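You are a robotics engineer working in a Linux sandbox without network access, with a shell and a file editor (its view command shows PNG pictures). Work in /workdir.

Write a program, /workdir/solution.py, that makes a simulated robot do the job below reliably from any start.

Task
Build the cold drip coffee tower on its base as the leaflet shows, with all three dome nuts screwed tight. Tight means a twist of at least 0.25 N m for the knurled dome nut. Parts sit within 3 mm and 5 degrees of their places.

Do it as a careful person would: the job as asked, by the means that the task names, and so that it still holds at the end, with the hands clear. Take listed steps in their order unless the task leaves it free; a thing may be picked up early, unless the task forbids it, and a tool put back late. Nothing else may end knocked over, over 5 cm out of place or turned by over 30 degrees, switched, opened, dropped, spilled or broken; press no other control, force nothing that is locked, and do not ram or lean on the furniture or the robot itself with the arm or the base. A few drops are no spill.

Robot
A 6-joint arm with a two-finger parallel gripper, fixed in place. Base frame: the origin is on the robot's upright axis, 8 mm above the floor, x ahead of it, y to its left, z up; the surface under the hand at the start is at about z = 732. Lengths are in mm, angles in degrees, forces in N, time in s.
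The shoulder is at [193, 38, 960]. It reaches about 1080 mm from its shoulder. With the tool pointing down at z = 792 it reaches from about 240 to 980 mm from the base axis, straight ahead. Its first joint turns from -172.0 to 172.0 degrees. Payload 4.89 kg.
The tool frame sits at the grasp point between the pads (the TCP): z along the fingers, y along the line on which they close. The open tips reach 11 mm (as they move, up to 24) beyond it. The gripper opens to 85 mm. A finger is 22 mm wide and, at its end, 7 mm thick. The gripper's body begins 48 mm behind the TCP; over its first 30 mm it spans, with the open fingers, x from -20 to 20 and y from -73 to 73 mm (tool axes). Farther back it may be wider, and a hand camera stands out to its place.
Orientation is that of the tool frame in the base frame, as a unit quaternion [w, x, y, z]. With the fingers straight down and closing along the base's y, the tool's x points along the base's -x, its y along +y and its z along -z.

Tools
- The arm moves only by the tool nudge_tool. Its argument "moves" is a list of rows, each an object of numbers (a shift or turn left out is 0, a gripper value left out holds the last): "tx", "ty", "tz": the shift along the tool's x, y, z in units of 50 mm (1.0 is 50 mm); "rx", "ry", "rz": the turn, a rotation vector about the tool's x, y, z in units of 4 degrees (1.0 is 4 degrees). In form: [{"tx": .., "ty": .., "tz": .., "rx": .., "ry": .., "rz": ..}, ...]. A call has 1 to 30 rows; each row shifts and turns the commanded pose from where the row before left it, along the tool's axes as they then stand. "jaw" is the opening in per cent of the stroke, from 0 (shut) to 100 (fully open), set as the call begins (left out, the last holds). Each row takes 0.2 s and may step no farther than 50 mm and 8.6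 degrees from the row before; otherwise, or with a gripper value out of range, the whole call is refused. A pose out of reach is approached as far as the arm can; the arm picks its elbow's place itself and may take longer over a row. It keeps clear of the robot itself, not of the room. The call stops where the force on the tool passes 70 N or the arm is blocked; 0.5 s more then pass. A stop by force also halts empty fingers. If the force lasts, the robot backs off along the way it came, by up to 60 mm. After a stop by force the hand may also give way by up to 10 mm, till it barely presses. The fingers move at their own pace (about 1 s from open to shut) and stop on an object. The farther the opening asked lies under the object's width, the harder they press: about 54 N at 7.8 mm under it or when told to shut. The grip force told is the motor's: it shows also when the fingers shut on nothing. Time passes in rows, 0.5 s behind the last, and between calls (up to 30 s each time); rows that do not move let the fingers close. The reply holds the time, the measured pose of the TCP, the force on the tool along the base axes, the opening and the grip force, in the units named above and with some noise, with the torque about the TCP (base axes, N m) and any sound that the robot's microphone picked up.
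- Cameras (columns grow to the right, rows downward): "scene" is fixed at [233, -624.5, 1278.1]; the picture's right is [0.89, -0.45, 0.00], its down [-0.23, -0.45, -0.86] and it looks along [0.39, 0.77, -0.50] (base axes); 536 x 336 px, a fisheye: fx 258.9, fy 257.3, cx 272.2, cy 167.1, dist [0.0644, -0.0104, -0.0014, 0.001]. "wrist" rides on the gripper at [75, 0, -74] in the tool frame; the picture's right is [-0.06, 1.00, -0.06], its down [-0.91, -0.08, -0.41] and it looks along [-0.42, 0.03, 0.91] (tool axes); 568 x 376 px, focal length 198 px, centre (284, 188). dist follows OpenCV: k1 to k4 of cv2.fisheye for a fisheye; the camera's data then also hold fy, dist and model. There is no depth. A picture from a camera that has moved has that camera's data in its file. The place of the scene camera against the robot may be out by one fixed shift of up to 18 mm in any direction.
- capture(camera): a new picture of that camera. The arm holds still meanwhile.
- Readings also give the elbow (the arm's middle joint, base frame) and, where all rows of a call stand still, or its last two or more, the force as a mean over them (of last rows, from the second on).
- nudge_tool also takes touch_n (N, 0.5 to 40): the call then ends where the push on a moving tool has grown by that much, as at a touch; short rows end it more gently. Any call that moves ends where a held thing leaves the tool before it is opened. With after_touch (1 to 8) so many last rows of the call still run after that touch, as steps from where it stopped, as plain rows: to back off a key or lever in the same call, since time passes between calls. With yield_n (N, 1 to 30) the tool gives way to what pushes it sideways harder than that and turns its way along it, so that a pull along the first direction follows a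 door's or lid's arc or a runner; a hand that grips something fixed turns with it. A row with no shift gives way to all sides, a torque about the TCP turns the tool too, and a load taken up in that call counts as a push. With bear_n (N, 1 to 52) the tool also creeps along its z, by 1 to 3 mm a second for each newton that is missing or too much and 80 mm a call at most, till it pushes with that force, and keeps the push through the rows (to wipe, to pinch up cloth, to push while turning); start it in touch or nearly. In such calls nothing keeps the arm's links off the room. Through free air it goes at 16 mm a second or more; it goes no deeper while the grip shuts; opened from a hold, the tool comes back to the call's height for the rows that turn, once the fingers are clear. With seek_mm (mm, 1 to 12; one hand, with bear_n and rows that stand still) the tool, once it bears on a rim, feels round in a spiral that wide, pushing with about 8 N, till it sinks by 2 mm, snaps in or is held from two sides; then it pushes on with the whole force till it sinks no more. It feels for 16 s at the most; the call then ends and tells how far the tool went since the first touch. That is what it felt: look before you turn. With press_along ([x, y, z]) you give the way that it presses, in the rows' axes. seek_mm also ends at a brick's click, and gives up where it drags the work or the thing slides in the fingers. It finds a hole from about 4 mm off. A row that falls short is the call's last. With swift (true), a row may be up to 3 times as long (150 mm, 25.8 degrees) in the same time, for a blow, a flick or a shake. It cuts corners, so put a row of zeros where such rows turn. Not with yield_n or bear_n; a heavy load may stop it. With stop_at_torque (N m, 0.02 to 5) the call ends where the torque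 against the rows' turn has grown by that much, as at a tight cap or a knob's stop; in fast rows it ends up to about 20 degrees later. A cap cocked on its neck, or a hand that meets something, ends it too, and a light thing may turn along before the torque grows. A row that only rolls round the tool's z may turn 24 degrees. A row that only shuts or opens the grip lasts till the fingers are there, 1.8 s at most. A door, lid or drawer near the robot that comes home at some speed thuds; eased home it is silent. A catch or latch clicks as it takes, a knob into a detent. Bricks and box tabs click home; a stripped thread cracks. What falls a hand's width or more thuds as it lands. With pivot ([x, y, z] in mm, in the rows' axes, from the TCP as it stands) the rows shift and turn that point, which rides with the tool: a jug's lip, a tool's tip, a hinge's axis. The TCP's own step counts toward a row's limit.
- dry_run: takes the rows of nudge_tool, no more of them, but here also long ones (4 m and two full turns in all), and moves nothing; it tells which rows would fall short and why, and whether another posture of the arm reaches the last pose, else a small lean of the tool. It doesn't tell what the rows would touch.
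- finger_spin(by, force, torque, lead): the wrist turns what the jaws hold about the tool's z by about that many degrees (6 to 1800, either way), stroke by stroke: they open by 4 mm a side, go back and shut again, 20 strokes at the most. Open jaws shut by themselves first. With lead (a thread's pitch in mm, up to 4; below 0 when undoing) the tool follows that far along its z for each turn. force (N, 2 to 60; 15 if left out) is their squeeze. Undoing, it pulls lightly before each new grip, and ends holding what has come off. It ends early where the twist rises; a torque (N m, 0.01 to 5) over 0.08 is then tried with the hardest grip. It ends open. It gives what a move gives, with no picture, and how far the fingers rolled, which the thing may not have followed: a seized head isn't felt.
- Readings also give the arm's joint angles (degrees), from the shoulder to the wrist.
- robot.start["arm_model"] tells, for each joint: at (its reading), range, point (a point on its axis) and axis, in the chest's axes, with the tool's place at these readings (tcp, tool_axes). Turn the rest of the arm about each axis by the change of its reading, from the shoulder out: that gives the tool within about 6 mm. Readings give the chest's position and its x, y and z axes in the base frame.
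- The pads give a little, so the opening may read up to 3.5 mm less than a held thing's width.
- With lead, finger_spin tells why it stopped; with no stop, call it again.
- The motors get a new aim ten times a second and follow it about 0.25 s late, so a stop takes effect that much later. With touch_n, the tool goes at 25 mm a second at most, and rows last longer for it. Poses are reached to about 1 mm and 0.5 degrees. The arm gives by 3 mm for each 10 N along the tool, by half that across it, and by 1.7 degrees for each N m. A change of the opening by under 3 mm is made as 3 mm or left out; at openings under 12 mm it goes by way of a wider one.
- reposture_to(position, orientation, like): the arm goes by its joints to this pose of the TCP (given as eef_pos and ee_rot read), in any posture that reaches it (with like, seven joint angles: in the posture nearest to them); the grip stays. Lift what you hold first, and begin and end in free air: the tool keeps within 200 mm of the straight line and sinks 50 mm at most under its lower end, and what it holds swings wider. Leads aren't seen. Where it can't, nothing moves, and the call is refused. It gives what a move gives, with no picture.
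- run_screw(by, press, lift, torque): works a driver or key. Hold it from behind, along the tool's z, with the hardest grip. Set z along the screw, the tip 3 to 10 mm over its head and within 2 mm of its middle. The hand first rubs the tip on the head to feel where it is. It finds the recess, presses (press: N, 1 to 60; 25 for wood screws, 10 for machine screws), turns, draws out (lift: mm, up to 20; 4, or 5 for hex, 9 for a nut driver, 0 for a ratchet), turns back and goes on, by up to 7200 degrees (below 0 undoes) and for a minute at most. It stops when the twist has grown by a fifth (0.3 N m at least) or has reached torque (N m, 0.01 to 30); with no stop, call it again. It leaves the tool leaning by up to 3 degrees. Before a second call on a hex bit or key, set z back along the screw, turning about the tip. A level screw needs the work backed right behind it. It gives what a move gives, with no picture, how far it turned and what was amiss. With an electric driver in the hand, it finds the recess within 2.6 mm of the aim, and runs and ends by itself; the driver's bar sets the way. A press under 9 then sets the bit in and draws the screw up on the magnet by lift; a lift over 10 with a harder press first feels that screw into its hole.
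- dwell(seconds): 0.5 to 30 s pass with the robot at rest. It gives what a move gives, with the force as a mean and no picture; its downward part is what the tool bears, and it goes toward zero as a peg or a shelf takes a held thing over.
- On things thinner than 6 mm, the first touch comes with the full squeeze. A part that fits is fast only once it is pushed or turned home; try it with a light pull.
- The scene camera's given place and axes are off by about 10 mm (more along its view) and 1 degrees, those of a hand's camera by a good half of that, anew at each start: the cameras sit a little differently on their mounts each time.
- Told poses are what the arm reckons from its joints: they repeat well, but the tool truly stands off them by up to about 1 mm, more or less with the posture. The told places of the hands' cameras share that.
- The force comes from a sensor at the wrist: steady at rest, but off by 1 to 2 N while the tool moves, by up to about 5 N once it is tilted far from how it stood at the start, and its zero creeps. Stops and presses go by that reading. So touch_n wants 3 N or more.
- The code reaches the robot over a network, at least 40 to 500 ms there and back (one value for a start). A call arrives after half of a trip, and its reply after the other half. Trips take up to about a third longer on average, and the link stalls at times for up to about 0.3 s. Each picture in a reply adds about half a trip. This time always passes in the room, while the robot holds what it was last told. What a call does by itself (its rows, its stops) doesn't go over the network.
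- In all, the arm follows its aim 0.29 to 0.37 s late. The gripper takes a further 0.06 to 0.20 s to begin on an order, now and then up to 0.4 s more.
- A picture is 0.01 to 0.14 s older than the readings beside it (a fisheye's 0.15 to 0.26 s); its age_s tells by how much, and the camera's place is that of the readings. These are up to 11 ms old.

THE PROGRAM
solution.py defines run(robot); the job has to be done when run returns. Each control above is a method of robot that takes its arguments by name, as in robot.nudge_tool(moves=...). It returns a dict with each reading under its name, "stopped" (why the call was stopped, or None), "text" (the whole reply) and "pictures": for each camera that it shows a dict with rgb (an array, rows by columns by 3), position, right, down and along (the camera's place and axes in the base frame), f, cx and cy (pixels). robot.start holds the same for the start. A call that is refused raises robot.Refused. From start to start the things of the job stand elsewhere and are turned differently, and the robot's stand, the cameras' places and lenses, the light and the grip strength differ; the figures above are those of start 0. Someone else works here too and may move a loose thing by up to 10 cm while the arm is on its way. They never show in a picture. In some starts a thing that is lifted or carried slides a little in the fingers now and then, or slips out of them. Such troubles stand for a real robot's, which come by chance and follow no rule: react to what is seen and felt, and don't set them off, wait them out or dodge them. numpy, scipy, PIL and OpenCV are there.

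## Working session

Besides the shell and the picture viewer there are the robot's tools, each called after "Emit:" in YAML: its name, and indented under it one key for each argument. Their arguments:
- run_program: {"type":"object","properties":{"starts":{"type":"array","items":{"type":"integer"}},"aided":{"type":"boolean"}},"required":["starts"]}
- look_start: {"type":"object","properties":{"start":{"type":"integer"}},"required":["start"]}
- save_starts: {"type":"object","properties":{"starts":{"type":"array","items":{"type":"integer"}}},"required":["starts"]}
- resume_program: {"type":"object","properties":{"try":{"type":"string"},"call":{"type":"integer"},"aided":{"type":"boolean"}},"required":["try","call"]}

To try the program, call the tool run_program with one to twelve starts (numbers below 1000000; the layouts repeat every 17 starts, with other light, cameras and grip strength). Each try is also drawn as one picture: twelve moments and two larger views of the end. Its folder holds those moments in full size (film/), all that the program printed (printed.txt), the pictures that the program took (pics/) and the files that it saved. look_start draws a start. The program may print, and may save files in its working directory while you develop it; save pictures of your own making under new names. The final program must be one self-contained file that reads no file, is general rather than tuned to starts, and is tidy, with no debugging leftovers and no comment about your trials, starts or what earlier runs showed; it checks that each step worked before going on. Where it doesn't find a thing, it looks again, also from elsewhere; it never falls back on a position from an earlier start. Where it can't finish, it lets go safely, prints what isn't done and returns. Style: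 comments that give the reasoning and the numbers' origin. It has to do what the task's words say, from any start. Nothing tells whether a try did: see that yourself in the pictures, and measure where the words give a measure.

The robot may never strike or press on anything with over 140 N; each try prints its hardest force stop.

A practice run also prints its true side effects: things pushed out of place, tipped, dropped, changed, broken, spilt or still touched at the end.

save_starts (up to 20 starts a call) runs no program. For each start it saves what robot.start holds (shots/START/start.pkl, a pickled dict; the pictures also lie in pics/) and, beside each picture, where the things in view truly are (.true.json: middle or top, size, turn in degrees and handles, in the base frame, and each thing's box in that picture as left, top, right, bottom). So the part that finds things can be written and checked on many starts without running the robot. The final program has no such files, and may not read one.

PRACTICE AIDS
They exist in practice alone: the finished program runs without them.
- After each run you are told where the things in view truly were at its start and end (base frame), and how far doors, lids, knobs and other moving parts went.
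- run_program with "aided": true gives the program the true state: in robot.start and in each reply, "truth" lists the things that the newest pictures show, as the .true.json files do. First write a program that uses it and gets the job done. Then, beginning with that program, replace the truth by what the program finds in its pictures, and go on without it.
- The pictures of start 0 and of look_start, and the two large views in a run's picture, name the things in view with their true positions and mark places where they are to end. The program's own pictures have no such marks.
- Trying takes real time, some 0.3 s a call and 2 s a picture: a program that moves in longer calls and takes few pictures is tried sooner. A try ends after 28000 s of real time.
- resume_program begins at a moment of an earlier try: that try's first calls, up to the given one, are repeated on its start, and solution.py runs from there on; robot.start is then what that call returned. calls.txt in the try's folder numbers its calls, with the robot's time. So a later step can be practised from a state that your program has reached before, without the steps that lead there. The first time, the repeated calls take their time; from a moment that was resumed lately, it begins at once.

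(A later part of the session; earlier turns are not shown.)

```bash
cd /workdir && cat src/e_work.py
```

```text
    # ---- looking closely ----

    def lookout(self, pose):
        """The pose, raised till the hand is well clear of everything."""
        posts = self.posts()
        for rise in range(0, 300, 10):
            higher = self.arm.drawn_in(*raised(pose, rise))
            if self.clearance(higher, self.arm.opening, posts) > 18:
                break
        return higher

    def close_views(self, body, heading, tilt):
        """Two close pictures of a body: one from the side, then one at that heading."""
        top, views = np.r_[body.middle[:2], body.top], []
        side = -80 * np.sign(wrap(heading - self.arm.bearing(top)) + 0.1)
        for tool in (hand(heading + side), hand(heading, tilt)):
            self.travel(self.lookout((top + 20 * UP - 24 * tool[:, 2], tool)))
            views.append(self.arm.look())
        return views

    def locate(self, body, views, span):
        """The standing body where these views show it."""
        others = [b for b in [self.base] + self.built + self.loose
                  if b is not body and apart(b.place, body.place) < 200]
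        found = slide(body, views, span, 0.75, others)[0]
        found = fit(found, views, (2, 2, 0.5, 0, 0, 0 if body.shape.round else 3, 0), others)
        if not plainly_seen(found, views, others):
            raise Setback(f"the {body.shape.name} is no longer where it was")
        self.loose[self.loose.index(body)] = found
        return found

    def on_tower(self, heading=None, tilt=15):
        """The next part, if it is seen upright at or over its place."""
        goal, lift = self.goal()
        heading = self.arm.bearing(goal.place) if heading is None else heading
        views = self.close_views(goal.moved(12 * UP), heading, tilt)
        if not self.recheck_base(views, 110):
            raise Setback("the base is no longer where it was")
        goal, others = self.goal()[0], [self.base] + self.built
        rises = np.arange(-1, min(lift, 30), 0.5)
        scores = match(goal, views, rises[:, None] * UP, others) - 0.08 * (rises > 1.5)
        body = goal.moved(rises[scores.argmax()] * UP)
        body = fit(body, views, (1, 1, 1, 0.5, 0.5, 0 if body.shape.round else 1, 0), others)
        in_line = apart(body.place, goal.place) < 2.5 and body.lean < 4
        return body if in_line and plainly_seen(body, views, others) else None

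    def height_left(self, part):
        return part.place[2] - self.goal()[0].place[2]

    def check_hold(self, view):
        """Follows the held part if it has slid down or swung between the pads."""
        arm, body = self.arm, self.in_hand()
        if not self.holding():
            raise Setback(f"the {body.shape.name} has slipped out of the fingers")
        pads = arm.tcp + (tip_reach(arm.opening) - 5) * arm.tool[:, 2]
        drops = np.arange(-8, body.top - pads[2] + 8, 0.5)[:, None] * -UP
        trials = []
        for swing in range(-30, 31, 2):
            swung = body.moved(by=swing * arm.tool[:, 1], about=pads)
            scores = match(swung, [view], drops)
            trials.append((scores.max() - abs(swing) / 300, swung.moved(drops[scores.argmax()])))
        doubt = (0.5, 0.2, 1, 0.2, 1, 0 if body.shape.round else 0.5, 0)
        fits = [fit(start, [view], doubt, frame=hand(heading_of(arm.tool)), about=pads)
                for start in (body, max(trials, key=lambda t: t[0])[1])]
        # One picture tells less than those before the grip did, so it has to fit clearly better.
        scores = [match(b, [view])[0] - margin for b, margin in zip([body] + fits, (0, 0.06, 0.08))]
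        self.held = (([body] + fits)[np.argmax(scores)], arm.pose)

    # ---- taking and setting down ----

    def holding(self):
        return self.held is not None and self.arm.opening > 3

    def reach_for(self, body, pose):
        """Brings the open fingers down round a body."""
        depth = body.top + 8 - lowest_point(pose, self.arm.opening)
        self.travel(self.arm.drawn_in(*raised(pose, depth), 1))
        if self.arm.feel(pose, 5):
            raise Setback(f"something is in the way of the {body.shape.name}")

    def take(self, planned, grip):
        arm = self.arm
        arm.jaws(grip.width + 16)
        body = self.locate(planned, self.close_views(planned, grip.heading, grip.tilt), 6)
        pose = carried_pose(grip.pose, planned, body)
        self.reach_for(body, pose)
        # A last look: the part may have been moved while the hand came down.
        self.vacated = self.locate(body, [arm.look()], 1.5)
        arm.settle(*pose)
        arm.jaws(0)
        if not -4 < arm.opening - grip.width < 2:
            raise Setback(f"the fingers missed the {body.shape.name}")
        self.loose.remove(self.vacated)
        # The pads have pushed it to their middle; it still stands on the bench.
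        across = arm.tool[:, 1]
        body = body.moved(across * (across @ (arm.tcp - pose[0])))
        view = arm.look()
        if not body.shape.round:
            body = max((slide(body.moved(by=a * UP), [view], 4, 1) for a in range(-8, 9, 2)),
                       key=lambda found: found[1])[0]
        body = fit(body, [view], (0.3, 0.3, 0, 0, 0, 0, 0) if body.shape.round else (1, 1, 0, 0, 0, 2, 0))
        self.held = (body, arm.pose)
        arm.go(arm.drawn_in(*raised(arm.pose, 30), 1), 6)
        self.check_hold(arm.look())

    def line_up(self, heading):
        """Sees the held part and the base in one picture; returns the pose that seats it."""
        view = self.arm.look()
        self.check_hold(view)
        if not self.recheck_base([view]):
            raise Setback("the base is no longer where it was")
        return setting_pose(*self.held, self.goal()[0], heading)

    def lower(self, seat, lift, force=5):
        """Feels down towards a seat, slowest where contact is due; returns the height left."""
        arm = self.arm
        for height, step in ((lift - 5, 1.2), (4, 4), (-3 - 0.4 * force, 1)):
            if seat[0][2] + height < arm.tcp[2] and arm.feel(raised(seat, height), step, force):
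                break
        return arm.tcp[2] - seat[0][2]

    def put(self, heading):
        """Carries the held part to the tower and lowers it till it bears; tells whether it
        did so at the height of its seat."""
        arm = self.arm
        goal, lift = self.goal()
        over_rods = self.base.top - goal.place[2]
        seat = setting_pose(*self.held, goal, heading)
        self.travel(arm.drawn_in(*raised(seat, max(lift, over_rods) + 25), 1))
        seat = self.line_up(heading)
        self.travel(raised(seat, lift + 10))
        for aside in [np.zeros(3)] * 2 + list(1.3 * level(np.arange(0, 360, 60.0))):
            seat = self.line_up(heading)
            arm.settle(seat[0] + aside + (lift + 4) * UP, seat[1])
            left = self.lower((seat[0] + aside, seat[1]), lift)
            for force in (5, 12, 25, 40):
                if not 1.5 < left < max(lift - 7, 4) or goal.shape is NUT or not self.holding():
                    break
                # It is past the entry, but rubs on the way or is a push fit near its seat.
                seat = self.line_up(heading)
                arm.go(raised(seat, arm.tcp[2] - seat[0][2] + 1))
                left = self.lower(seat, lift, force if left < 20 else min(force, 12))
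            # A nut slips only over the plain end of its stud, which is 5 mm long.
            if left < max(lift - (3 if goal.shape is NUT else 7), 4) or not self.holding():
                return abs(left) < 2 and self.holding()
            arm.go(raised(arm.pose, 10), 6)
        raise Setback(f"the {goal.shape.name} does not go in")

    def let_go(self, body):
        arm = self.arm
        if arm.opening > 3:
            arm.jaws(arm.opening + 9)
        self.held = None
        rise = max(body.top + 10 - lowest_point(arm.pose, arm.opening), 10)
        arm.go(arm.drawn_in(*raised(arm.pose, rise), 1), 12)

    def put_back(self):
        """Stands the held part where it came from."""
        arm, place = self.arm, self.vacated
        poses = [setting_pose(*self.held, place, heading) for heading in range(0, 360, 5)]
        pose = min(poses, key=lambda p: self.grip_cost(p, arm.opening + 9, 30, self.posts()))
        self.travel(raised(pose, 30))
        self.lower(pose, 30)
        self.let_go(place)
        self.loose.append(place)

    # ---- the nuts ----

    def spare_for_nuts(self, base):
        """How much farther an upright hand could reach, over the farthest bare rod."""
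        return min(self.arm.spare(at, hand(0))
                   for at in base.outward(self.rods_without(NUT) + (ROD_TOP + 50) * UP))

    def towing_ways(self, rod):
        """Free ways to tow the tower into reach by a rod: (cost, the base at every 4 mm).
        The plate's far rim trails behind that rod like a cart's axle."""
        posts = np.vstack([self.strangers] + [b.posts() for b in self.loose])
        shaft = (ROD_CIRCLE + BASE.radius) * self.base.scale
        for way in -4 * level(self.arm.bearing(self.base.place) + np.arange(-80, 81, 10)):
            path, room = [self.base], 40
            least = min(gap(self.base.place[None], BASE.radius * self.base.scale, posts), 8)
            while len(path) < 60 and room >= least:
                base, hitch = path[-1], path[-1].outward(rod)
                if self.spare_for_nuts(base) > 16:
                    yield len(path) + 200 / max(room, 1), path
                    break
                swing = np.degrees(np.cross(unit(hitch - base.place), way)[2] / shaft)
                path.append(base.moved(way, swing * UP, about=hitch))
                room = min(room, gap(path[-1].place[None], BASE.radius * base.scale, posts))

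    def plan_tow(self):
        """The best hold on a bare rod's end, and the way to go with it."""
        plans, posts = [], np.vstack([b.posts() for b in self.built])
        for rod in self.rods_without(NUT):
            grips = [Grip(self.base, ROD_END, self.arm.bearing(self.base.place) + side, tilt, rod)
                     for side in range(-60, 61, 30) for tilt in (0, 4, 8, 14, 22, 30)]
            costs = [self.grip_cost(g.pose, g.width + 14, 25, posts) + g.tilt / 2 for g in grips]
            if min(costs) < np.inf:
                plans += [(min(costs) + cost, grips[np.argmin(costs)], path)
                          for cost, path in self.towing_ways(rod)]
        if not plans:
            raise Setback("there is no room to draw the tower near")
        return min(plans, key=lambda plan: plan[0])[1:]

    def draw_near(self):
        """Slides the tower towards the robot if an upright hand can't reach all nuts. A leaning
        hand would reach them, but in swinging round a nut it drags the loose base about."""
        arm = self.arm
        for _ in range(8):
            if self.spare_for_nuts(self.base) > 7:
                return
            grip, path = self.plan_tow()
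            path = path[:16]  # at most 60 mm, then another look
            arm.jaws(grip.width + 14)
            self.reach_for(self.base, grip.pose)
            arm.jaws(0)
            if abs(arm.opening - grip.width) > 4:
                raise Setback("the fingers missed the rod")
            # A slight lift keeps the tower from tipping over its near rim.
            poses = [raised(carried_pose(grip.pose, self.base, base), 1.5) for base in path]
            stopped = arm.follow(poses + [raised(poses[-1], -1.5)], touch_n=25)
            self.let_go(self.base)
            if not stopped:
                self.base, self.built = path[-1], self.built_on(path[-1])
            if not self.recheck_base(self.close_views(self.base, arm.bearing(self.base.place), 15), 70):
                raise Setback("the base is not where it was drawn")
        raise Setback("the tower does not come near")

    def screw_down(self, nut):
        """Runs a nut from where it stands on its rod down to the shelf, and tightens it."""
        arm, height = self.arm, nut.place[2] - self.goal()[0].place[2]
        first, last = 140, -160  # what the last joint allows, with some to spare
        grip = Grip(nut, BANDS[NUT][0], arm.bearing(nut.place) + first, 0)
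        seat = grip.tcp - (height - 2.5) * UP  # the tips stay 4.5 mm over the shelf
        wide, squeeze = grip.width + 9, grip.width - 5
        arm.jaws(wide)
        self.reach_for(nut, (seat + height * UP, grip.tool))
        for _ in range(int((height + 2) / PITCH * 360 / (first - last)) + 3):
            arm.twirl(seat + height * UP, first, 22, opening=wide)
            arm.jaws(squeeze)
            if abs(arm.opening - grip.width) > 4:
                raise Setback("the fingers have lost the nut")
            # About 50 N holds well; a harder grip makes the tower chatter on the bench.
            squeeze = max(squeeze + np.clip((arm.reply["gripper_force"] - 50) / 20, -1, 1), 12)
            # On the last turn the hand bears down by 5 mm (12 N), so that the base stays put,
            # and goes slowly, as the stop comes 0.3 s late. A free nut takes 0.04 N m.
            lower = max(height - PITCH * (first - last) / 360, 0)
            press, pace = (0, 22) if lower > 1 else (5, 6)
            if press:
                arm.twirl(seat + (height - press) * UP, first, 8, loaded=True)
            snug = arm.twirl(seat + (lower - press) * UP, last, pace, loaded=True, stop_at_torque=0.12)
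            height = max(height - PITCH * (first - arm.side) / 360, 0)
            if press or snug:
                arm.twirl(seat + height * UP, arm.side, 8, loaded=True)
            if snug:
                arm.twirl(seat + height * UP, max(arm.side, -60), 22, opening=wide)
                if self.tighten(seat + height * UP, squeeze, wide):
                    return
        raise Setback("the nut does not get tight")

    def tighten(self, tcp, squeeze, wide):
        """Turns a nut on in steps of 4 degrees, each worth some 0.08 N m; tells whether it got
        tight. The loose base turns along from 0.2 N m on, unless the hand bears down on it."""
        arm, twists, push = self.arm, [0, 0], 20
        for _ in range(3):
            arm.jaws(squeeze)
            press, height = 0, arm.tcp[2]
            for step in range(9):
                press = np.clip(press + 0.4 * (push - arm.reply["force"][2]), 0, push / 2)
                arm.twirl(tcp - press * UP, arm.side - 4 * (step > 1), 8, loaded=True)
                twists.append(arm.reply["wrist_torque"][2])
                twist = np.mean(sorted(twists)[-2:])  # one reading scatters by 0.02 N m
                # The push grows as long as the pads bear it. They must not slide onto the shelf.
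                slid = height - arm.tcp[2]
                push = min(push + 7, 48) if slid < 0.8 else max(push - 3, 12)
                if twist >= TIGHT or slid > 2.5 or step > 4 and twist < 0.08:
                    break
            arm.twirl(tcp, arm.side, 8, loaded=True)
            arm.jaws(wide)
            if twist > 0.33 or twist < 0.08 and slid <= 2.5:
                break
            squeeze -= 1.5
        return twist > 0.3

    # ---- step by step ----

    def fit_part(self, choice):
        """Takes the handiest of these bodies to its place; returns it as it is found there."""
        goal, lift = self.goal()
        if not choice:
            raise Setback(f"no {goal.shape.name} is to be seen")
        plans = [(*self.plan(body, goal, lift + 12), body) for body in choice]
        _, grip, heading, body = min(plans, key=lambda plan: plan[0])
        if grip is None:
            raise Setback(f"the {goal.shape.name} is out of reach")
        self.take(body, grip)
        felt = self.put(heading)
        self.let_go(self.in_hand())
        if felt and goal.shape is FILTER:
            return self.goal()[0]  # behind the cylinder's glass it hardly shows
        return self.on_tower(heading, grip.tilt)

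    def add_part(self, look_first):
        """The leaflet's next step. After a setback the part may be on the tower already."""
        shape, *later = LEAFLET_ORDER[len(self.built):]
        part = self.on_tower() if look_first else None
        if part is None:
            if shape is NUT:
                self.draw_near()
            part = self.fit_part([b for b in self.loose if b.shape is shape][:1 + later.count(shape)])
        elif shape is not NUT and self.height_left(part) > 2.2:
            self.loose.append(part)
            part = self.fit_part([part])
        if part is not None and shape is NUT:
            self.screw_down(part)
            self.let_go(part)
            part = self.on_tower()
        if part is None or abs(self.height_left(part)) > 2.2:
            raise Setback(f"the {shape.name} does not sit in its place")
        self.built.append(part)

    def back_off(self):
        """Frees the hand after a setback, and draws it up."""
        if self.holding():
            self.put_back()
        self.held = None
        if self.arm.opening > 3 and self.arm.reply["gripper_force"] > 5:
            self.arm.jaws(self.arm.opening + 9)
        if self.base:
            self.arm.go(self.lookout(raised(self.arm.pose, 60)), 12)


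def run(robot):
    job = Job(robot)
    for attempt in range(5):
        try:
            if attempt:
                job.back_off()
            job.survey()
            job.add_part(look_first=attempt > 0)
            while len(job.built) < len(LEAFLET_ORDER):
                job.add_part(look_first=False)
            break
        except (Setback, robot.Refused) as setback:
            print("Setback:", setback)
    job.back_off()
    missing = [shape.name for shape in LEAFLET_ORDER[len(job.built):]]
    print("Not done: " + ", ".join(missing) if missing else "The tower is built.")
```

```bash
cd /workdir && cat src/z_dev.py; cat mk.py; cat off.py; cat ed.py; cat traces.py; cat lg.sh; cat chk.py
```

```text
# ======================= development wrapper =======================
import pickle, time, traceback, base64, zlib
np.set_printoptions(suppress=True, linewidth=220, precision=2)
_SH = {s.name: s for s in LEAFLET_ORDER + [BASE]}
_TN = {FLASK: 'drip flask', SHELF: 'tower shelf', CYLINDER: 'coffee cylinder', FILTER: 'ceramic filter', SPREADER: 'drip spreader',
       PILLAR: 'tower pillar', NUT: 'knurled dome nut', VESSEL: 'water vessel', LID: 'tower lid', BASE: 'tower base'}
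class _D: calls = 0; pics = []; lines = []; job = None; truth = None; clock = 0; marks = {}; depth = 0
def _log(*a):
    _D.lines.append('[c%d p%d t%.0f] ' % (_D.calls, len(_D.pics) - 1, _D.clock) + ' '.join(str(x) for x in a))
def _pack(x):
    if isinstance(x, Body): return ('BODY', x.shape.name, x.place.tolist(), x.axes.tolist(), float(x.scale))
    if isinstance(x, np.ndarray): return ('ARR', x.tolist(), x.shape)
    if isinstance(x, (list, tuple)): return type(x)(_pack(y) for y in x)
    if isinstance(x, np.generic): return x.item()
    return x if isinstance(x, (int, float, str, bool, type(None))) else None
def _unpack(x):
    if isinstance(x, tuple) and x and isinstance(x[0], str):
        if x[0] == 'BODY': return Body(_SH[x[1]], *x[2:])
        if x[0] == 'ARR': return np.array(x[1]).reshape(x[2])
    if isinstance(x, (list, tuple)): return type(x)(_unpack(y) for y in x)
    return x
def _state():
    j = _D.job
    d = {k: _pack(v) for k, v in vars(j).items() if k != 'arm'}
    d['mount'] = _pack(j.arm.mount.error)
    return d
def _true(b):
    best = None
    for o in _D.truth or []:
        if o['name'] == _TN[b.shape] and 'centre' in o:
            c = np.r_[o['centre'][:2], o['foot_top_z'][0]]
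            if b.shape is SHELF: c = c - 16.5 * b.scale * level(o['yaw'] + 90.)
            if best is None or np.linalg.norm(c - b.place) < np.linalg.norm(best[0] - b.place): best = (c, o)
    return '' if best is None else ' err%s tilt%s' % ((b.place - best[0]).round(1), best[1].get('tilt'))
def _show(x):
    if isinstance(x, Body): return '%s@%s lean%.1f%s%s' % (x.shape.name, x.place.round(2), x.lean, '' if x.shape.round else ' yaw%.2f' % bearing_of(x.axes[:, 0]), _true(x))
    if isinstance(x, Grip): return 'grip(h%.0f t%.0f w%.1f)' % (heading_of(x.tool), x.tilt, x.width)
    if isinstance(x, View): return 'view'
    if isinstance(x, np.ndarray) and x.shape == (3, 3): return 'R(h%.0f t%.0f)' % (heading_of(x), np.degrees(np.arccos(np.clip(-x[2, 2], -1, 1))))
    if isinstance(x, (list, tuple)): return '(' + ', '.join(_show(y) for y in x) + ')' if len(x) < 5 else '(%d)' % len(x)
    if isinstance(x, (float, np.floating)): return '%.2f' % x
    return str(x)
class _Robot:
    def __init__(s, r): s.r = r; s.start = r.start; s.Refused = r.Refused
    def __getattr__(s, name):
        f = getattr(s.r, name)
        def call(**kw):
            _D.calls += 1
            r = f(**kw)
            _D.clock = r.get('clock', _D.clock)
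            if name == 'capture':
                a = _D.job.arm; p = dict(r['pictures'][kw['camera']]); _D.truth = r.get('truth')
                p.update(tcp=a.tcp.copy(), R=a.tool.copy(), opening=a.opening, truth=r.get('truth'), call=_D.calls, state=_state())
                _D.pics.append(p)
            else:
                o = {k: (len(v) if k == 'moves' else np.round(np.asarray(v, float), 2)) for k, v in kw.items()}
                _log('    .', name, ' '.join('%s=%s' % kv for kv in o.items()), '->', r.get('eef_pos'), 'F', r.get('force'), 'T', r.get('wrist_torque'), 'o', r.get('opening'), r.get('gripper_force'), (r.get('stopped') or '')[:110],
                     {k: v for k, v in r.items() if not k.startswith('stopped') and k not in ('stopped', 'text', 'clock', 'eef_pos', 'ee_rot', 'force', 'wrist_torque', 'opening', 'gripper_force', 'joint angles', 'elbow', 'chest position', 'chest axes', 'pictures', 'truth', 'mean force', "joints allow a turn about the tool's z of")} or '',
                     repr(r['text'][:600]) if name not in ('nudge_tool', 'dwell') or 'seek_mm' in kw else '')
            return r
        return call
def _trace(name, after=None, args=True):
    if not hasattr(Job, name): return
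    f = getattr(Job, name)
    def g(self, *a, **k):
        if name in ('add_part', 'screw_down', 'tighten', 'put'):
            _D.marks[_D.calls] = _state(); _log('MARK', name, _D.calls, 'built', len(self.built))
        try:
            r = f(self, *a, **k)
        except Setback as e:
            _log('!!', name, 'Setback:', e); raise
        _log(name, _show(list(a)) if args else '', '=>', _show(r), after(self, a, r) if after else '')
        return r
    setattr(Job, name, g)
#TRACES
_init = Job.__init__
_RESUME = None
def _init2(self, robot):
    _init(self, robot); _D.job = self
    if _RESUME:
        d = pickle.loads(base64.b64decode(_RESUME))
        self.arm.mount.error = _unpack(d.pop('mount')); self.arm.mount.known = True
        for k, v in d.items(): setattr(self, k, _unpack(v))
Job.__init__ = _init2
_run = run
#EXTRA
def run(robot):
    t = time.time(); c = time.process_time()
    try:
        _run(_Robot(robot))
    except Exception:
        print(traceback.format_exc()[-200:]); _log(traceback.format_exc())
    open('log.txt', 'w').write('\n'.join(_D.lines) + '\n')
    for p in _D.pics: p['rgb'] = None
    pickle.dump(_D.pics, open('meta.pkl', 'wb')); pickle.dump(_D.marks, open('marks.pkl', 'wb'))
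    print('built', len(_D.job.built), 'calls', _D.calls, 'pics', len(_D.pics), 'clock %.0f real %.0f cpu %.0f' % (_D.clock, time.time() - t, time.process_time() - c))
#!/usr/bin/env python3
"""mk.py [final] | [resume RUN CALL] [extra FILE]"""
import sys,glob,pickle,base64
a=sys.argv[1:]
s=''.join(open(f).read() for f in sorted(glob.glob('/workdir/src/[a-y]_*.py')))
if 'final' not in a:
    d=open('/workdir/src/z_dev.py').read().replace('#TRACES',open('/workdir/traces.py').read())
    if 'resume' in a:
        i=a.index('resume');m=pickle.load(open(glob.glob('/workdir/runs/'+a[i+1]+'*')[0]+'/marks.pkl','rb'))
        d=d.replace('_RESUME = None','_RESUME = %r'%base64.b64encode(pickle.dumps(m[int(a[i+2])])).decode())
    if 'extra' in a: d=d.replace('#EXTRA',open(a[a.index('extra')+1]).read())
    s+=d
compile(s,'solution.py','exec')
open('/workdir/solution.py','w').write(s);print(len(s.splitlines()),'lines')
import pickle,glob,time,sys,os
import numpy as np
np.set_printoptions(suppress=True,linewidth=200,precision=2)
open('/workdir/tmp/core.py','w').write(''.join(open(f).read() for f in sorted(glob.glob('/workdir/src/[a-y]_*.py'))));exec(compile(open('/workdir/tmp/core.py').read(),'/workdir/tmp/core.py','exec'))
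from mont import mont
NAMES={'drip flask':FLASK,'tower shelf':SHELF,'coffee cylinder':CYLINDER,'ceramic filter':FILTER,'drip spreader':SPREADER,'tower pillar':PILLAR,'knurled dome nut':NUT,'water vessel':VESSEL,'tower lid':LID,'tower base':BASE}
def loadviews(d,error=None):
    v=pickle.load(open(d+'/views.pkl','rb'));m=Mount()
    if error is not None: m.error=error;m.known=True
    return [View(p,m,p['tcp'],p['R'],p['opening']) for p in v if 'fy' not in p],v
def draw(view,bodies,K=3,crop=None,others=()):
    im=cv2.resize(view.rgb,None,fx=K,fy=K,interpolation=cv2.INTER_CUBIC)
    for b in bodies:
        for u in view.pixels(view.edges_of(b,others)[0]): cv2.circle(im,tuple(((u+.5)*K).astype(int)),0 if K<3 else 1,(0,255,0),-1)
    c,_=cv2.findContours(cv2.resize(view.free.astype(np.uint8),None,fx=K,fy=K,interpolation=0),cv2.RETR_LIST,cv2.CHAIN_APPROX_NONE);cv2.drawContours(im,c,-1,(255,0,0))
    if crop:
        u=np.clip((view.pixels(bodies[0].middle)*K).astype(int),crop*K,np.array(im.shape[1::-1])-crop*K);im=im[u[1]-crop*K:u[1]+crop*K,u[0]-crop*K:u[0]+crop*K]
    return im
from PIL import Image
_SH={s.name:s for s in LEAFLET_ORDER+[BASE]}
def unpack(x):
    if isinstance(x, tuple) and x and isinstance(x[0], str):
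        if x[0] == 'BODY': return Body(_SH[x[1]], *x[2:])
        if x[0] == 'ARR': return np.array(x[1]).reshape(x[2])
    if isinstance(x, (list, tuple)): return type(x)(unpack(y) for y in x)
    return x
class Fake:
    start=pickle.load(open('/workdir/shots/0/start.pkl','rb'))
class Run:
    def __init__(s,name):
        s.d=sorted(glob.glob('/workdir/runs/'+name+'*'),key=len)[0];s.meta=pickle.load(open(s.d+'/meta.pkl','rb'))
        s.mount=Mount();s.mount.error=unpack(s.meta[-1]['state']['mount']);s.mount.known=True
    def view(s,i):
        p=dict(s.meta[i]);p['rgb']=np.array(Image.open(sorted(glob.glob(s.d+'/pics/*_wrist.png'),key=lambda f:(len(f),f))[-len(s.meta):][i]).convert('RGB'))
        return View(p,s.mount,p['tcp'],p['R'],p['opening'])
    def job(s,i):
        j=Job(Fake());j.arm.mount=s.mount;p=s.meta[i]
        for k,v in p['state'].items():
            if k!='mount': setattr(j,k,unpack(v))
        j.arm.tcp,j.arm.tool,j.arm.opening=p['tcp'],p['R'],p['opening']
        return j
    def truth(s,i,name=''):
        return [o for o in s.meta[i]['truth'] or [] if name in o['name']]
def sub(f,a,b,n=1):
    s=open(f).read(); assert s.count(a)>=1,(f,a); open(f,'w').write(s.replace(a,b) if n==0 else s.replace(a,b,n))
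def cut(f,a,b,new):
    s=open(f).read(); i=s.index(a); j=s.index(b,i) if b else len(s); open(f,'w').write(s[:i]+new+s[j:])
A,B,C,D,E='src/a_shapes.py','src/b_vision.py','src/c_arm.py','src/d_job.py','src/e_work.py'
_trace('survey', lambda j, a, r: '\n  base ' + _show(j.base) + ' k%.3f mount %s' % (j.base.scale, j.arm.mount.error))
_trace('find_parts', lambda j, a, r: ''.join('\n  ' + _show(b) for b in j.loose), False)
_trace('plan', args=False)
_trace('locate', args=False)
_trace('take', lambda j, a, r: _show(a[1]), False)
_trace('check_hold', lambda j, a, r: _show(j.in_hand()) + ' m%.2f' % match(j.in_hand(), [a[0]])[0] + ' intool %s' % ((j.in_hand().place - j.arm.tcp) @ j.arm.tool).round(1), False)
_trace('recheck_base', lambda j, a, r: _show(j.base) + ' m%.2f' % match(j.base, a[0], others=j.built + ([j.in_hand()] if j.held else []))[0], False)
_trace('lower', args=False)
_trace('on_tower', lambda j, a, r: ' rel %s off %s' % (j.base.inward(r.place), r.place - j.goal()[0].place) if r else '', False)
for _n in ('put', 'add_part', 'turning_arc', 'put_back', 'back_off'): _trace(_n, args=False)
_trace('tighten', args=False)
_ps = plainly_seen
def plainly_seen(body, views, others):
    _log('seen?', _show(body), 'm%.2f' % match(body, views, others=others)[0]); return _ps(body, views, others)
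_trace('plan_tow', args=False)
#!/bin/bash
# lg.sh RUN FROMCALL TOCALL [width]
awk -v a=$2 -v b=$3 '{c=substr($1,3)+0} /^\[c/{on=(c>=a&&c<=b)} on' /workdir/runs/$1/log.txt | sed 's/nudge_tool //; s/    \. //; s/=> None//; s/stop_at_torque/sat/; s/swift=0.0//; s/stopped in row \([0-9]*\): the torque.*/TORQ \1/; s/stopped in row \([0-9]*\): the force on the tool changed.*/TOUCH \1/; s/  */ /g; s/, / /g' | cut -c1-${4:-170}
import ast,builtins,sys,symtable
src=open(sys.argv[1]).read()
top=symtable.symtable(src,'s','exec');g={s.get_name() for s in top.get_symbols() if s.is_assigned() or s.is_imported() or s.is_namespace()}
used=set()
def walk(t):
    for s in t.get_symbols():
        if s.is_referenced() and (s.is_global() or t is top):
            used.add(s.get_name())
            if s.get_name() not in g and not hasattr(builtins,s.get_name()): print('undefined',s.get_name(),'in',t.get_name())

    for c in t.get_children(): walk(c)
walk(top);print('unused globals',g-used)
tree=ast.parse(src);attrs={n.attr for n in ast.walk(tree) if isinstance(n,ast.Attribute) and isinstance(n.ctx,ast.Load)}
defs={n.name for c in ast.walk(tree) if isinstance(c,ast.ClassDef) for n in c.body if isinstance(n,ast.FunctionDef)}|{n.attr for n in ast.walk(tree) if isinstance(n,ast.Attribute) and isinstance(n.ctx,ast.Store)}|{t.id for c in ast.walk(tree) if isinstance(c,ast.ClassDef) for n in c.body if isinstance(n,ast.Assign) for t in n.targets}
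print('unused members',defs-attrs-{'__init__'})
for n in ast.walk(tree):
    if isinstance(n,ast.Attribute) and n.attr not in defs and (isinstance(n.value,ast.Name) and n.value.id in('self','arm','job','body','view','grip','nut','goal') or isinstance(n.value,ast.Attribute) and n.value.attr in('arm','base','shape')): print('no member',n.attr,n.lineno)
```

```bash
cd /workdir && cat t6.py; cat t7.py; cat t10.py; cat t11.py; cat x4.py; cat x5.py; cat tw.py; ls runs | tr '\n' ' '
```

```text
from off import *
import json
class Fake:
    start=pickle.load(open('shots/0/start.pkl','rb'))
BASES={0:(920,-145,-139),1:(829,-117,-163),2:(896,-119,-135),3:(792,-344,None),4:(963,25,-139),5:(830,-62,-141),6:(907,-63,-171),7:(814,-69,-111),8:(615,-538,-138),9:(804,-34,-161),10:(845,17,-68),11:(968,-136,None),12:(919,-112,-130),13:(714,-281,-122),14:(850,-146,-117),15:(948,-136,None),16:(964,-188,None)}
def layout(L):
    j=Job(Fake());T=json.load(open(f'shots/{L}/pics/000_scene.true.json'))['things']
    k=[o for o in T if o['name']=='tower shelf'][0]['size'][0]/138.4;z=T[0]['foot_top_z'][0]
    x,y,a=BASES[L]
    if a is None:
        V,v=loadviews(glob.glob(f'runs/00[78]_start{102+L}')[0]);b=max((slide(Body(BASE,(x,y,z),turn(a*UP),k),V[1:2],12,2) for a in range(0,120,3)),key=lambda t:t[1])[0];a=bearing_of(b.axes[:,0])-90
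    j.base=Body(BASE,(x,y,z),turn((a+90)*UP),k)
    j.rods=np.array(sorted(ROD_CIRCLE*SPOKES,reverse=True,key=lambda r:apart(j.base.outward(r),j.arm.shoulder)))
    j.loose=[Body(NAMES[o['name']],np.r_[o['centre'][:2],z]-(16.5*k*level(o['yaw']+90.) if 'shelf' in o['name'] else 0),turn((o['yaw']+90)*UP),k) for o in T if o['name'] in NAMES and o['name']!='tower base']
    return j
if __name__=='__main__':
  for L in range(17):
    t=time.time();j=layout(L);line='%d D%d y%d '%(L,apart(j.base.place,j.arm.shoulder),wrap(bearing_of(j.base.axes[:,0])-j.arm.bearing(j.base.place),120))
    for shape in LEAFLET_ORDER:
        g,lift=j.goal();c=[b for b in j.loose if b.shape is shape]
        if c:
            b=min(c,key=lambda b:apart(b.place,j.arm.shoulder));cost,grip,h=j.plan(b,g,lift+15)
            if grip: line+='%s%s %d/%d '%(shape.name[-3:],'' if abs(grip.width/b.scale-BANDS[shape][0][0])<.1 else '2',grip.tilt,cost)
            else:
                line+='**%s** '%shape.name
            j.loose.remove(b)
        j.built.append(g)
    print(line,round(time.time()-t))
from t6 import *
def upto(L,n):
    j=layout(L)
    for shape in LEAFLET_ORDER[:n]:
        j.built.append(j.goal()[0]);c=[b for b in j.loose if b.shape is shape]
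        if c: j.loose.remove(c[0])
    return j
if __name__=='__main__':
  for L in range(17):
    j=upto(L,9);t=time.time();b0=j.base;out=[]
    try:
        while j.spare_for_nuts(j.base)<=7:
            g,p=j.plan_tow();out.append((len(p),g.tilt,round(min(gap(b.place[None],80*b.scale,np.vstack([l.posts() for l in j.loose])) for b in p))));p=p[:16];j.base,j.built=p[-1],j.built_on(p[-1])
    except Setback as e: out.append(str(e))
    if out: print(L,out,round(apart(b0.place,j.base.place)),round(wrap(bearing_of(j.base.axes[:,0])-bearing_of(b0.axes[:,0]))),round(time.time()-t,1))
from t7 import *
def best(j,b,ways):
    posts=j.posts(but=b);out=[]
    for way in ways:
      for tilt in (0,8,14,18,22,26,30,35,40,45,-15,-22,-30,-38,-45,-52,-60):
        for g in j.grips(b,way,tilt):
            if not j.arm.reaches(*g.pose,2) or lowest_point(g.pose,g.width+16)<j.base.place[2]: continue
            h=gap(g.tcp+hand_points(round(g.width+16))@g.tool.T,0,posts);l=gap(j.arm.links(*g.pose),42,posts)
            out.append((round(min(h,l),1),round(h),round(l),way,tilt,round(g.heading),round(j.arm.spare(*g.pose))))
    return sorted(out)[::-1][:4]
for L,n,sh in ((15,9,NUT),(3,9,NUT),(0,8,SHELF),(12,8,SHELF),(5,8,SHELF),(14,8,SHELF)):
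  for k in (0.92,1.08):
    j=layout(L)
    for b in [j.base]+j.loose: b.scale=k
    b=max([b for b in j.loose if b.shape is sh],key=lambda b:apart(b.place,j.arm.shoulder))
    print(L,k,j.base.place,b.place,'bare',best(j,b,range(len(BANDS[sh])))[:2])
    for shape in LEAFLET_ORDER[:n]:
        j.built.append(j.goal()[0]);c=[x for x in j.loose if x.shape is shape and x is not b]
        if c: j.loose.remove(c[0])
    print('     built',best(j,b,range(len(BANDS[sh]))))
from off import *
import re,ast
ims=[]
for name in ('027_start27','027_start24'):
    r=Run(name);j=r.job(len(r.meta)-1)
    for l in open(r.d+'/log.txt'):
        m=re.match(r'\[c\d+ p(\d+) t\d+\] CLOSE (.*)',l)
        if not m: continue
        i=int(m[1]);o=ast.literal_eval(m[2]);sh=NAMES[o['name']]
        if sh in (SHELF,PILLAR) and len(ims)>0 and i!=106: continue
        V=[r.view(i-1),r.view(i)]
        c=np.r_[o['centre'][:2],j.base.place[2]]
        T=[slide(resting(sh,c,j.base.scale,o['tilt'],d),V,3,1) for d in range(0,360,5)]
        k=int(np.argmax([t[1] for t in T]));b=fit(T[k][0],V,(2,2,.5,0,0,3,0))
        up=slide(resting(sh,c,j.base.scale),V,8,1)[1]
        print(name,i,sh.name,'dir',k*5,'m %.2f'%match(b,V)[0],'flipped %.2f'%max(T[(k+36+q)%72][1] for q in (-1,0,1)),'upright %.2f'%up,b.middle-o['centre'])
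        ims+=[draw(v,[b],3,55) for v in V]
mont(ims[:20],'tmp/a.png',5,1)
def _tr(j,tag=''):
    j.arm.look(); t=j.arm.robot.capture(camera='scene').get('truth')+_D.pics[-2]['truth']
    b=[o for o in t if o['name']=='tower base'][0]
    n=min([o for o in t if o['name']=='knurled dome nut'],key=lambda o:np.linalg.norm(o['centre']-j.arm.tcp))
    print(tag,'rel',wrap(n['yaw']-b['yaw']),'base',b['centre'][:2],b['yaw'],'nut',n['centre'],n['foot_top_z'])
    return n
def _run(robot):
    j=Job(robot);a=j.arm;k=j.base.scale
    n=_tr(j);nut=j.goal()[0];nut.place[:2]=a.tcp[:2]
    def turn_on(tcp,push,steps,pace=4):
        press=0;L=[]
        for s in range(steps):
            press=np.clip(press+0.35*(push-a.reply['force'][2]),0,push/2)
            a.twirl(tcp-press*UP,a.side-pace*(s>1),8,loaded=True)
            r=a.reply;L.append('%d(%.0f,%.1f,%.1f)'%(100*r['wrist_torque'][2],r['force'][2],a.tcp[2]-tcp[2],a.opening))
        a.twirl(tcp,a.side,8,loaded=True);print(' '.join(L),a.reply['gripper_force']);a.jaws(34)
    side=Grip(nut,BANDS[NUT][0],0,0).tcp+2*UP
    a.twirl(side,60,22,opening=34);a.jaws(0);turn_on(side,0,12);_tr(j,'side')
    for push,op in ((30,19.4),(45,0),(45,19.4),(58,0)):
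        tcp=nut.place+(15*k+tip_reach(19.5)+0.7)*UP
        a.twirl(tcp,60,22,opening=34);a.jaws(op);print('o',a.opening);turn_on(tcp,push,10);_tr(j,'top %d %d'%(push,op))
def _run(robot):
    j=Job(robot);a=j.arm;j.survey();rng=np.random.default_rng(int(abs(a.mount.error[0])*1000))
    for b in sorted(j.loose,key=lambda b:-b.shape.height):
        try:
            c,g,h=j.plan(b,b,40)
            if g is None or abs(g.tilt)>20: continue
            j.take(b,g);t=rng.uniform(0,40)*rng.choice([-1,1]);h=a.bearing(b.place)+rng.uniform(-90,90)
            j.travel(j.lookout((b.place+[0,0,245],hand(h,t))))
            a.follow(a.line(a.aim,(a.aim[0]-60*level(a.bearing(b.place)+rng.uniform(-60,60))+20*UP,a.aim[1])),opening=a.opening+12);j.held=None
            _log('DROP',b.shape.name,b.place,t)
        except Setback as e: print(b.shape.name,e);j.back_off()
    _log('VIEWS');j.bench_views(j.base.place)
    T={}
    for p in _D.pics[-9:]:
        for o in p['truth']:
            if o['name'] in _TN.values(): T[tuple(o['centre'])]=o
    print(' '.join('%s:%s'%(o['name'][-4:],o.get('tilt')) for o in T.values()))
    for o in T.values():
        if o.get('tilt',0)>20:
            b=Body(NUT,np.r_[o['centre'][:2],o['foot_top_z'][1]-22],np.eye(3),1);j.close_views(b,a.bearing(b.place),20);_log('CLOSE',o)
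import sys,re,glob
for d in sorted(glob.glob('/workdir/runs/'+sys.argv[1]+'*')):
    on=False;print(d.split('/')[-1])
    for l in open(d+'/log.txt'):
        if 'MARK tighten' in l: on=True;o=[]
        m=re.search(r'-> \[.*?, .*?, (.*?)\] F \[.*?, .*?, (.*?)\] T \[.*?, .*?, (.*?)\] o (\S+) (\S+)',l)
        if on and m: o.append([float(x) for x in m.groups()])
        if on and '] tighten' in l:
            on=False;print('  g%.0f F%.0f dz%.1f'%(o[0][4],max(x[1] for x in o),o[0][0]-min(x[0] for x in o)),' '.join('%d'%round(100*x[2]) for x in o if x[1]>8),l.split('=>')[1].strip())
002_start1 003_start1 004_start1 006_start35 007_start102 007_start103 007_start104 007_start105 007_start106 007_start107 007_start108 007_start109 007_start110 007_start111 007_start112 007_start113 008_start114 008_start115 008_start116 008_start117 008_start118 009_start1 010_start1 011_start1 012_start1 013_start13 013_start2 013_start4 013_start8 014_start13 015_start13 016_start0 016_start13 016_start15 016_start16 017_start19 017_start21 017_start30 017_start33 018_start30 019_start30 020_start30 021_start30 022_start19 022_start22 022_start28 022_start30 023_start20 023_start21 023_start23 023_start24 023_start26 023_start27 023_start28 023_start29 023_start31 023_start32 023_start33 023_start34 024_start29 025_start33 026_start29 026_start32 027_start24 027_start26 027_start27 027_start30 
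```

```bash
cd /workdir && cat runs/025_start33/printed.txt | cut -c1-330 | head -8; python3 tw.py 023 | cut -c1-150; ./lg.sh 023_start33 374 396 150
```

```text
 rel 31.0 base [871.0, -125.0] -51.0 nut [922.0, -83.0, 935.0] [924.0, 947.0]
1(1,-0.1,25.2) 1(1,-0.1,25.2) 13(1,-0.1,25.2) 18(1,-0.1,25.2) 17(1,-0.1,25.2) 14(0,-0.1,25.2) 8(0,-0.1,24.8) 2(1,-0.1,24.4) 10(0,-0.1,24.1) 21(1,-0.1,24.1) 28(0,-0.1,24.1) 37(0,-0.2,24.1) 30.3
side rel 15.0 base [871.0, -125.0] -51.0 nut [923.0, -83.0, 935.0] [924.0, 947.0]
o 19.2
0(18,0.8,20.0) 2(25,0.7,20.4) 3(28,0.9,19.6) 11(27,0.9,18.9) 9(27,0.8,18.9) 12(26,0.8,19.2) 10(28,0.8,19.2) 12(28,0.8,18.9) 11(26,0.8,18.9) 12(27,0.8,18.9) 0.4
top 30 19 rel 14.0 base [871.0, -125.0] -51.0 nut [923.0, -83.0, 935.0] [924.0, 946.0]
o 0.0
1(36,7.2,0.0) -1(41,7.1,0.0) 3(44,7.1,0.0) 2(44,7.1,0.0) 4(44,7.1,0.0) 3(44,7.1,0.0) 4(46,7.2,0.0) 2(46,7.2,0.0) 4(44,7.2,0.0) 3(44,7.2,0.0) 21.5
023_start20
  g55 F36 dz5.4 2 0 21 5 10 -2 -3 -21 -13 -12 5 22 29 35 35 26 53 True
  g55 F30 dz2.4 -7 -8 -10 7 17 24 36 41 True
023_start21
023_start23
  g44 F37 dz2.3 -2 -3 11 18 20 33 41 50 True
  g45 F37 dz1.9 -1 -3 10 12 20 28 39 43 True
  g48 F38 dz3.6 -5 -1 22 23 1 -3 -13 -10 31 44 46 True
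023_start24
  g53 F32 dz3.1 -3 -4 -4 -10 10 -3 -6 12 23 31 39 47 True
  g44 F32 dz3.1 5 5 17 8 20 21 35 37 33 True
  g52 F30 dz5.3 -11 -12 -4 11 18 -1 27 8 10 23 29 81 True
023_start26
  g47 F30 dz4.2 -2 -1 18 13 13 29 39 52 True
  g41 F20 dz3.7 2 3 24 33 43 True
  g41 F31 dz2.6 -2 -5 21 6 3 27 38 53 True
023_start27
  g54 F38 dz4.0 -4 -3 13 22 3 -1 -3 -11 -11 29 37 36 45 True
  g54 F43 dz1.5 4 14 14 29 39 35 47 True
023_start28
  g45 F31 dz1.4 -1 -1 14 14 26 35 43 True
  g47 F38 dz2.8 -2 -3 -7 -2 18 -2 -7 28 35 41 True
  g45 F42 dz3.2 0 0 20 21 12 14 38 52 True
023_start29
023_start31
  g51 F39 dz3.3 4 -1 18 25 6 3 3 33 37 51 True
  g55 F36 dz1.2 21 22 46 59 True
  g47 F36 dz3.6 3 5 28 34 46 True
023_start32
  g43 F25 dz1.9 4 7 16 25 36 45 True
  g44 F26 dz3.6 26 25 33 40 True
023_start33
  g31 F27 dz5.2 -3 -3 0 1 0 17 47 42 True
  g31 F18 dz4.2 -1 0 -1 1 0 False
  g30 F20 dz5.0 0 2 1 1 1 3 False
  g31 F21 dz4.8 -1 -3 0 2 2 2 False
  g31 F24 dz8.9 1 -4 0 12 14 15 18 5 13 False
  g18 F15 dz4.9 10 14 13 7 False
  g18 F11 dz7.9 10 16 11 8 False
  g18 F15 dz4.8 8 4 4 2 2 27 False
  g24 F13 dz4.8 7 -1 12 5 6 False
  g18 F12 dz8.5 4 9 14 True
  g30 F28 dz4.4 0 3 -1 20 45 43 True
023_start34
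  g47 F27 dz1.6 1 -1 17 23 33 35 52 True
  g46 F27 dz3.2 -5 -6 11 23 29 34 40 50 True
  g48 F31 dz6.8 -3 -4 -12 -12 -4 5 46 72 True
[c374 p116 t762] moves=15 swift=1.0 sat=0.12 -> [922.7 -83.5 953.1] F [2.4 1.7 0.8] T [0.07 -0.11 0.02] o 24.1 31.2 
[c375 p116 t766] moves=16 swift=1.0 jaw=39.41 -> [922.7 -84.2 952.1] F [-0.2 -0.7 0.6] T [0.11 -0.02 0.01] o 33.3 0.1 
[c376 p116 t768] moves=2 jaw=14.1 -> [923.0 -83.9 952.2] F [1.3 0.5 1.3] T [0.15 -0.1 -0.01] o 25.2 30.9 
[c377 p116 t769] moves=2 -> [922.7 -83.8 952.1] F [3.2 0.1 7.0] T [0.12 -0.05 -0.03] o 25.2 30.5 
[c378 p116 t777] moves=30 sat=0.12 -> [921.5 -83.0 950.6] F [-1.2 -0.8 0.9] T [0.11 -0.13 -0.08] o 24.1 30.8 TORQ 30
[c379 p116 t778] moves=2 -> [921.9 -83.2 950.6] F [-4.0 1.1 0.6] T [0.28 -0.16 -0.03] o 24.1 30.8 
[c380 p116 t780] moves=3 swift=1.0 jaw=39.41 -> [922.7 -84.0 952.2] F [-0.8 -1.1 0.6] T [0.17 -0.1 -0.01] o 33.3 0.0 
[c380 p116 t780] MARK tighten 380 built 9
[c381 p116 t781] moves=2 jaw=14.1 -> [922.9 -83.7 952.3] F [-0.4 -0.7 1.3] T [0.09 -0.09 -0.02] o 24.1 31.4 
[c382 p116 t782] moves=2 -> [922.8 -83.7 952.3] F [2.6 -0.2 11.4] T [0.15 -0.09 -0.03] o 24.1 31.0 
[c383 p116 t784] moves=2 -> [923.2 -83.7 947.9] F [-0.7 -0.2 15.1] T [0.15 -0.01 -0.03] o 24.1 30.7 
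[c384 p116 t785] moves=2 -> [922.7 -84.2 948.3] F [2.9 -1.4 -0.1] T [0.18 -0.12 0.01] o 24.1 29.9 
[c385 p116 t786] moves=2 jaw=39.41 -> [922.2 -83.2 952.5] F [-0.8 -1.1 0.8] T [0.19 -0.11 0.0] o 33.3 0.0 
[c386 p116 t788] moves=2 jaw=12.34 -> [922.1 -83.3 952.5] F [-0.7 -1.2 0.6] T [0.09 -0.05 0.02] o 24.1 31.0 
[c387 p116 t789] moves=2 -> [922.0 -83.3 952.5] F [-2.4 1.2 15.7] T [0.18 -0.05 0.0] o 24.1 30.7 
[c388 p116 t790] moves=2 -> [922.6 -83.5 947.6] F [-2.2 -0.3 19.1] T [0.13 0.02 0.01] o 24.1 30.3 
[c389 p116 t791] moves=2 -> [922.8 -83.6 947.7] F [-2.6 -1.3 -5.3] T [0.11 -0.17 0.01] o 24.1 30.5 
[c390 p116 t793] moves=2 jaw=39.41 -> [922.9 -83.6 947.6] F [-0.5 -1.3 0.9] T [0.2 -0.07 0.01] o 33.3 0.1 
[c391 p116 t795] moves=2 jaw=10.58 -> [922.9 -83.6 947.6] F [-0.6 -1.7 1.1] T [0.23 -0.09 0.01] o 24.1 30.7 
[c392 p116 t796] moves=2 -> [922.9 -83.6 947.6] F [3.8 -1.8 3.9] T [0.23 0.01 0.0] o 24.1 30.5 
[c393 p116 t797] moves=2 -> [922.8 -83.5 947.6] F [2.8 -1.2 16.0] T [0.21 0.09 0.0] o 24.1 30.9 
[c394 p116 t798] moves=2 -> [922.7 -83.5 947.6] F [2.0 0.2 21.7] T [-0.07 0.07 0.17] o 24.1 30.7 
[c395 p116 t799] moves=2 -> [922.8 -83.7 947.5] F [2.5 -0.5 27.0] T [-0.03 0.22 0.47] o 24.1 30.6 
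[c396 p116 t801] moves=2 -> [923.5 -84.4 947.1] F [4.9 -1.4 26.5] T [-0.08 0.29 0.42] o 24.8 30.9 
```

```bash
cd /workdir && python3 t7.py; python3 t10.py 2>&1 | sed 's/np.float64//g' | head -8
```

```text
0 [(15, 0, 37)] 49 -13 0.5
2 [(11, 0, 40)] 34 -10 0.3
4 [(28, 0, 19), (15, 0, 23)] 112 14 0.8
6 [(11, 0, 35)] 30 12 0.3
11 [(49, 4, 21), (29, 0, 15), (13, 0, 14)] 160 -21 1.1
12 [(13, 0, 40)] 40 -13 0.3
15 [(31, 0, 23), (16, 0, 24)] 99 29 0.8
16 [(36, 4, 31), (20, 0, 29), (5, 0, 31)] 121 28 1.1
15 0.92 [ 948. -136.  737.] [1062.  -85.  737.] bare [((11.9), 14, 12, 0, 45, -40, 35), ((11.9), 14, 12, 0, -45, 140, 35)]
     built [((9.9), 10, 12, 0, -60, 140, 33), ((9.5), 12, 9, 0, -52, 140, 37), ((6.4), 6, 11, 0, -60, 145, 42), ((5.5), 6, 22, 0, -52, 145, 46)]
15 1.08 [ 948. -136.  737.] [1062.  -85.  737.] bare [((5.5), 5, 17, 0, 45, -35, 43), ((5.5), 5, 17, 0, -45, 145, 43)]
     built [((3.2), 3, 3, 0, -60, 140, 33), ((2.4), 4, 2, 0, -52, 140, 37), ((0.4), 0, 4, 0, -60, 145, 42), ((-0.5), 5, 0, 0, 45, -40, 35)]
3 0.92 [ 792. -344.  737.] [ 940. -305.  737.] bare [((32.6), 34, 33, 0, 8, 46, 9), ((32.1), 32, 35, 0, 8, 51, 6)]
     built [(40.0, 40, 40, 0, -60, 96, 40), (40.0, 40, 40, 0, -60, 91, 28), ((38.7), 39, 40, 0, -60, 101, 51), ((38.1), 40, 38, 0, -60, 86, 16)]
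3 1.08 [ 792. -344.  737.] [ 940. -305.  737.] bare [((16.0), 16, 22, 0, 40, -74, 68), ((15.6), 16, 16, 0, 40, -79, 57)]
     built [((32.0), 32, 35, 0, -60, 91, 28), ((30.5), 32, 31, 0, -60, 86, 16), ((29.2), 29, 40, 0, -60, 96, 40), ((27.3), 28, 27, 0, -52, 96, 46)]
```

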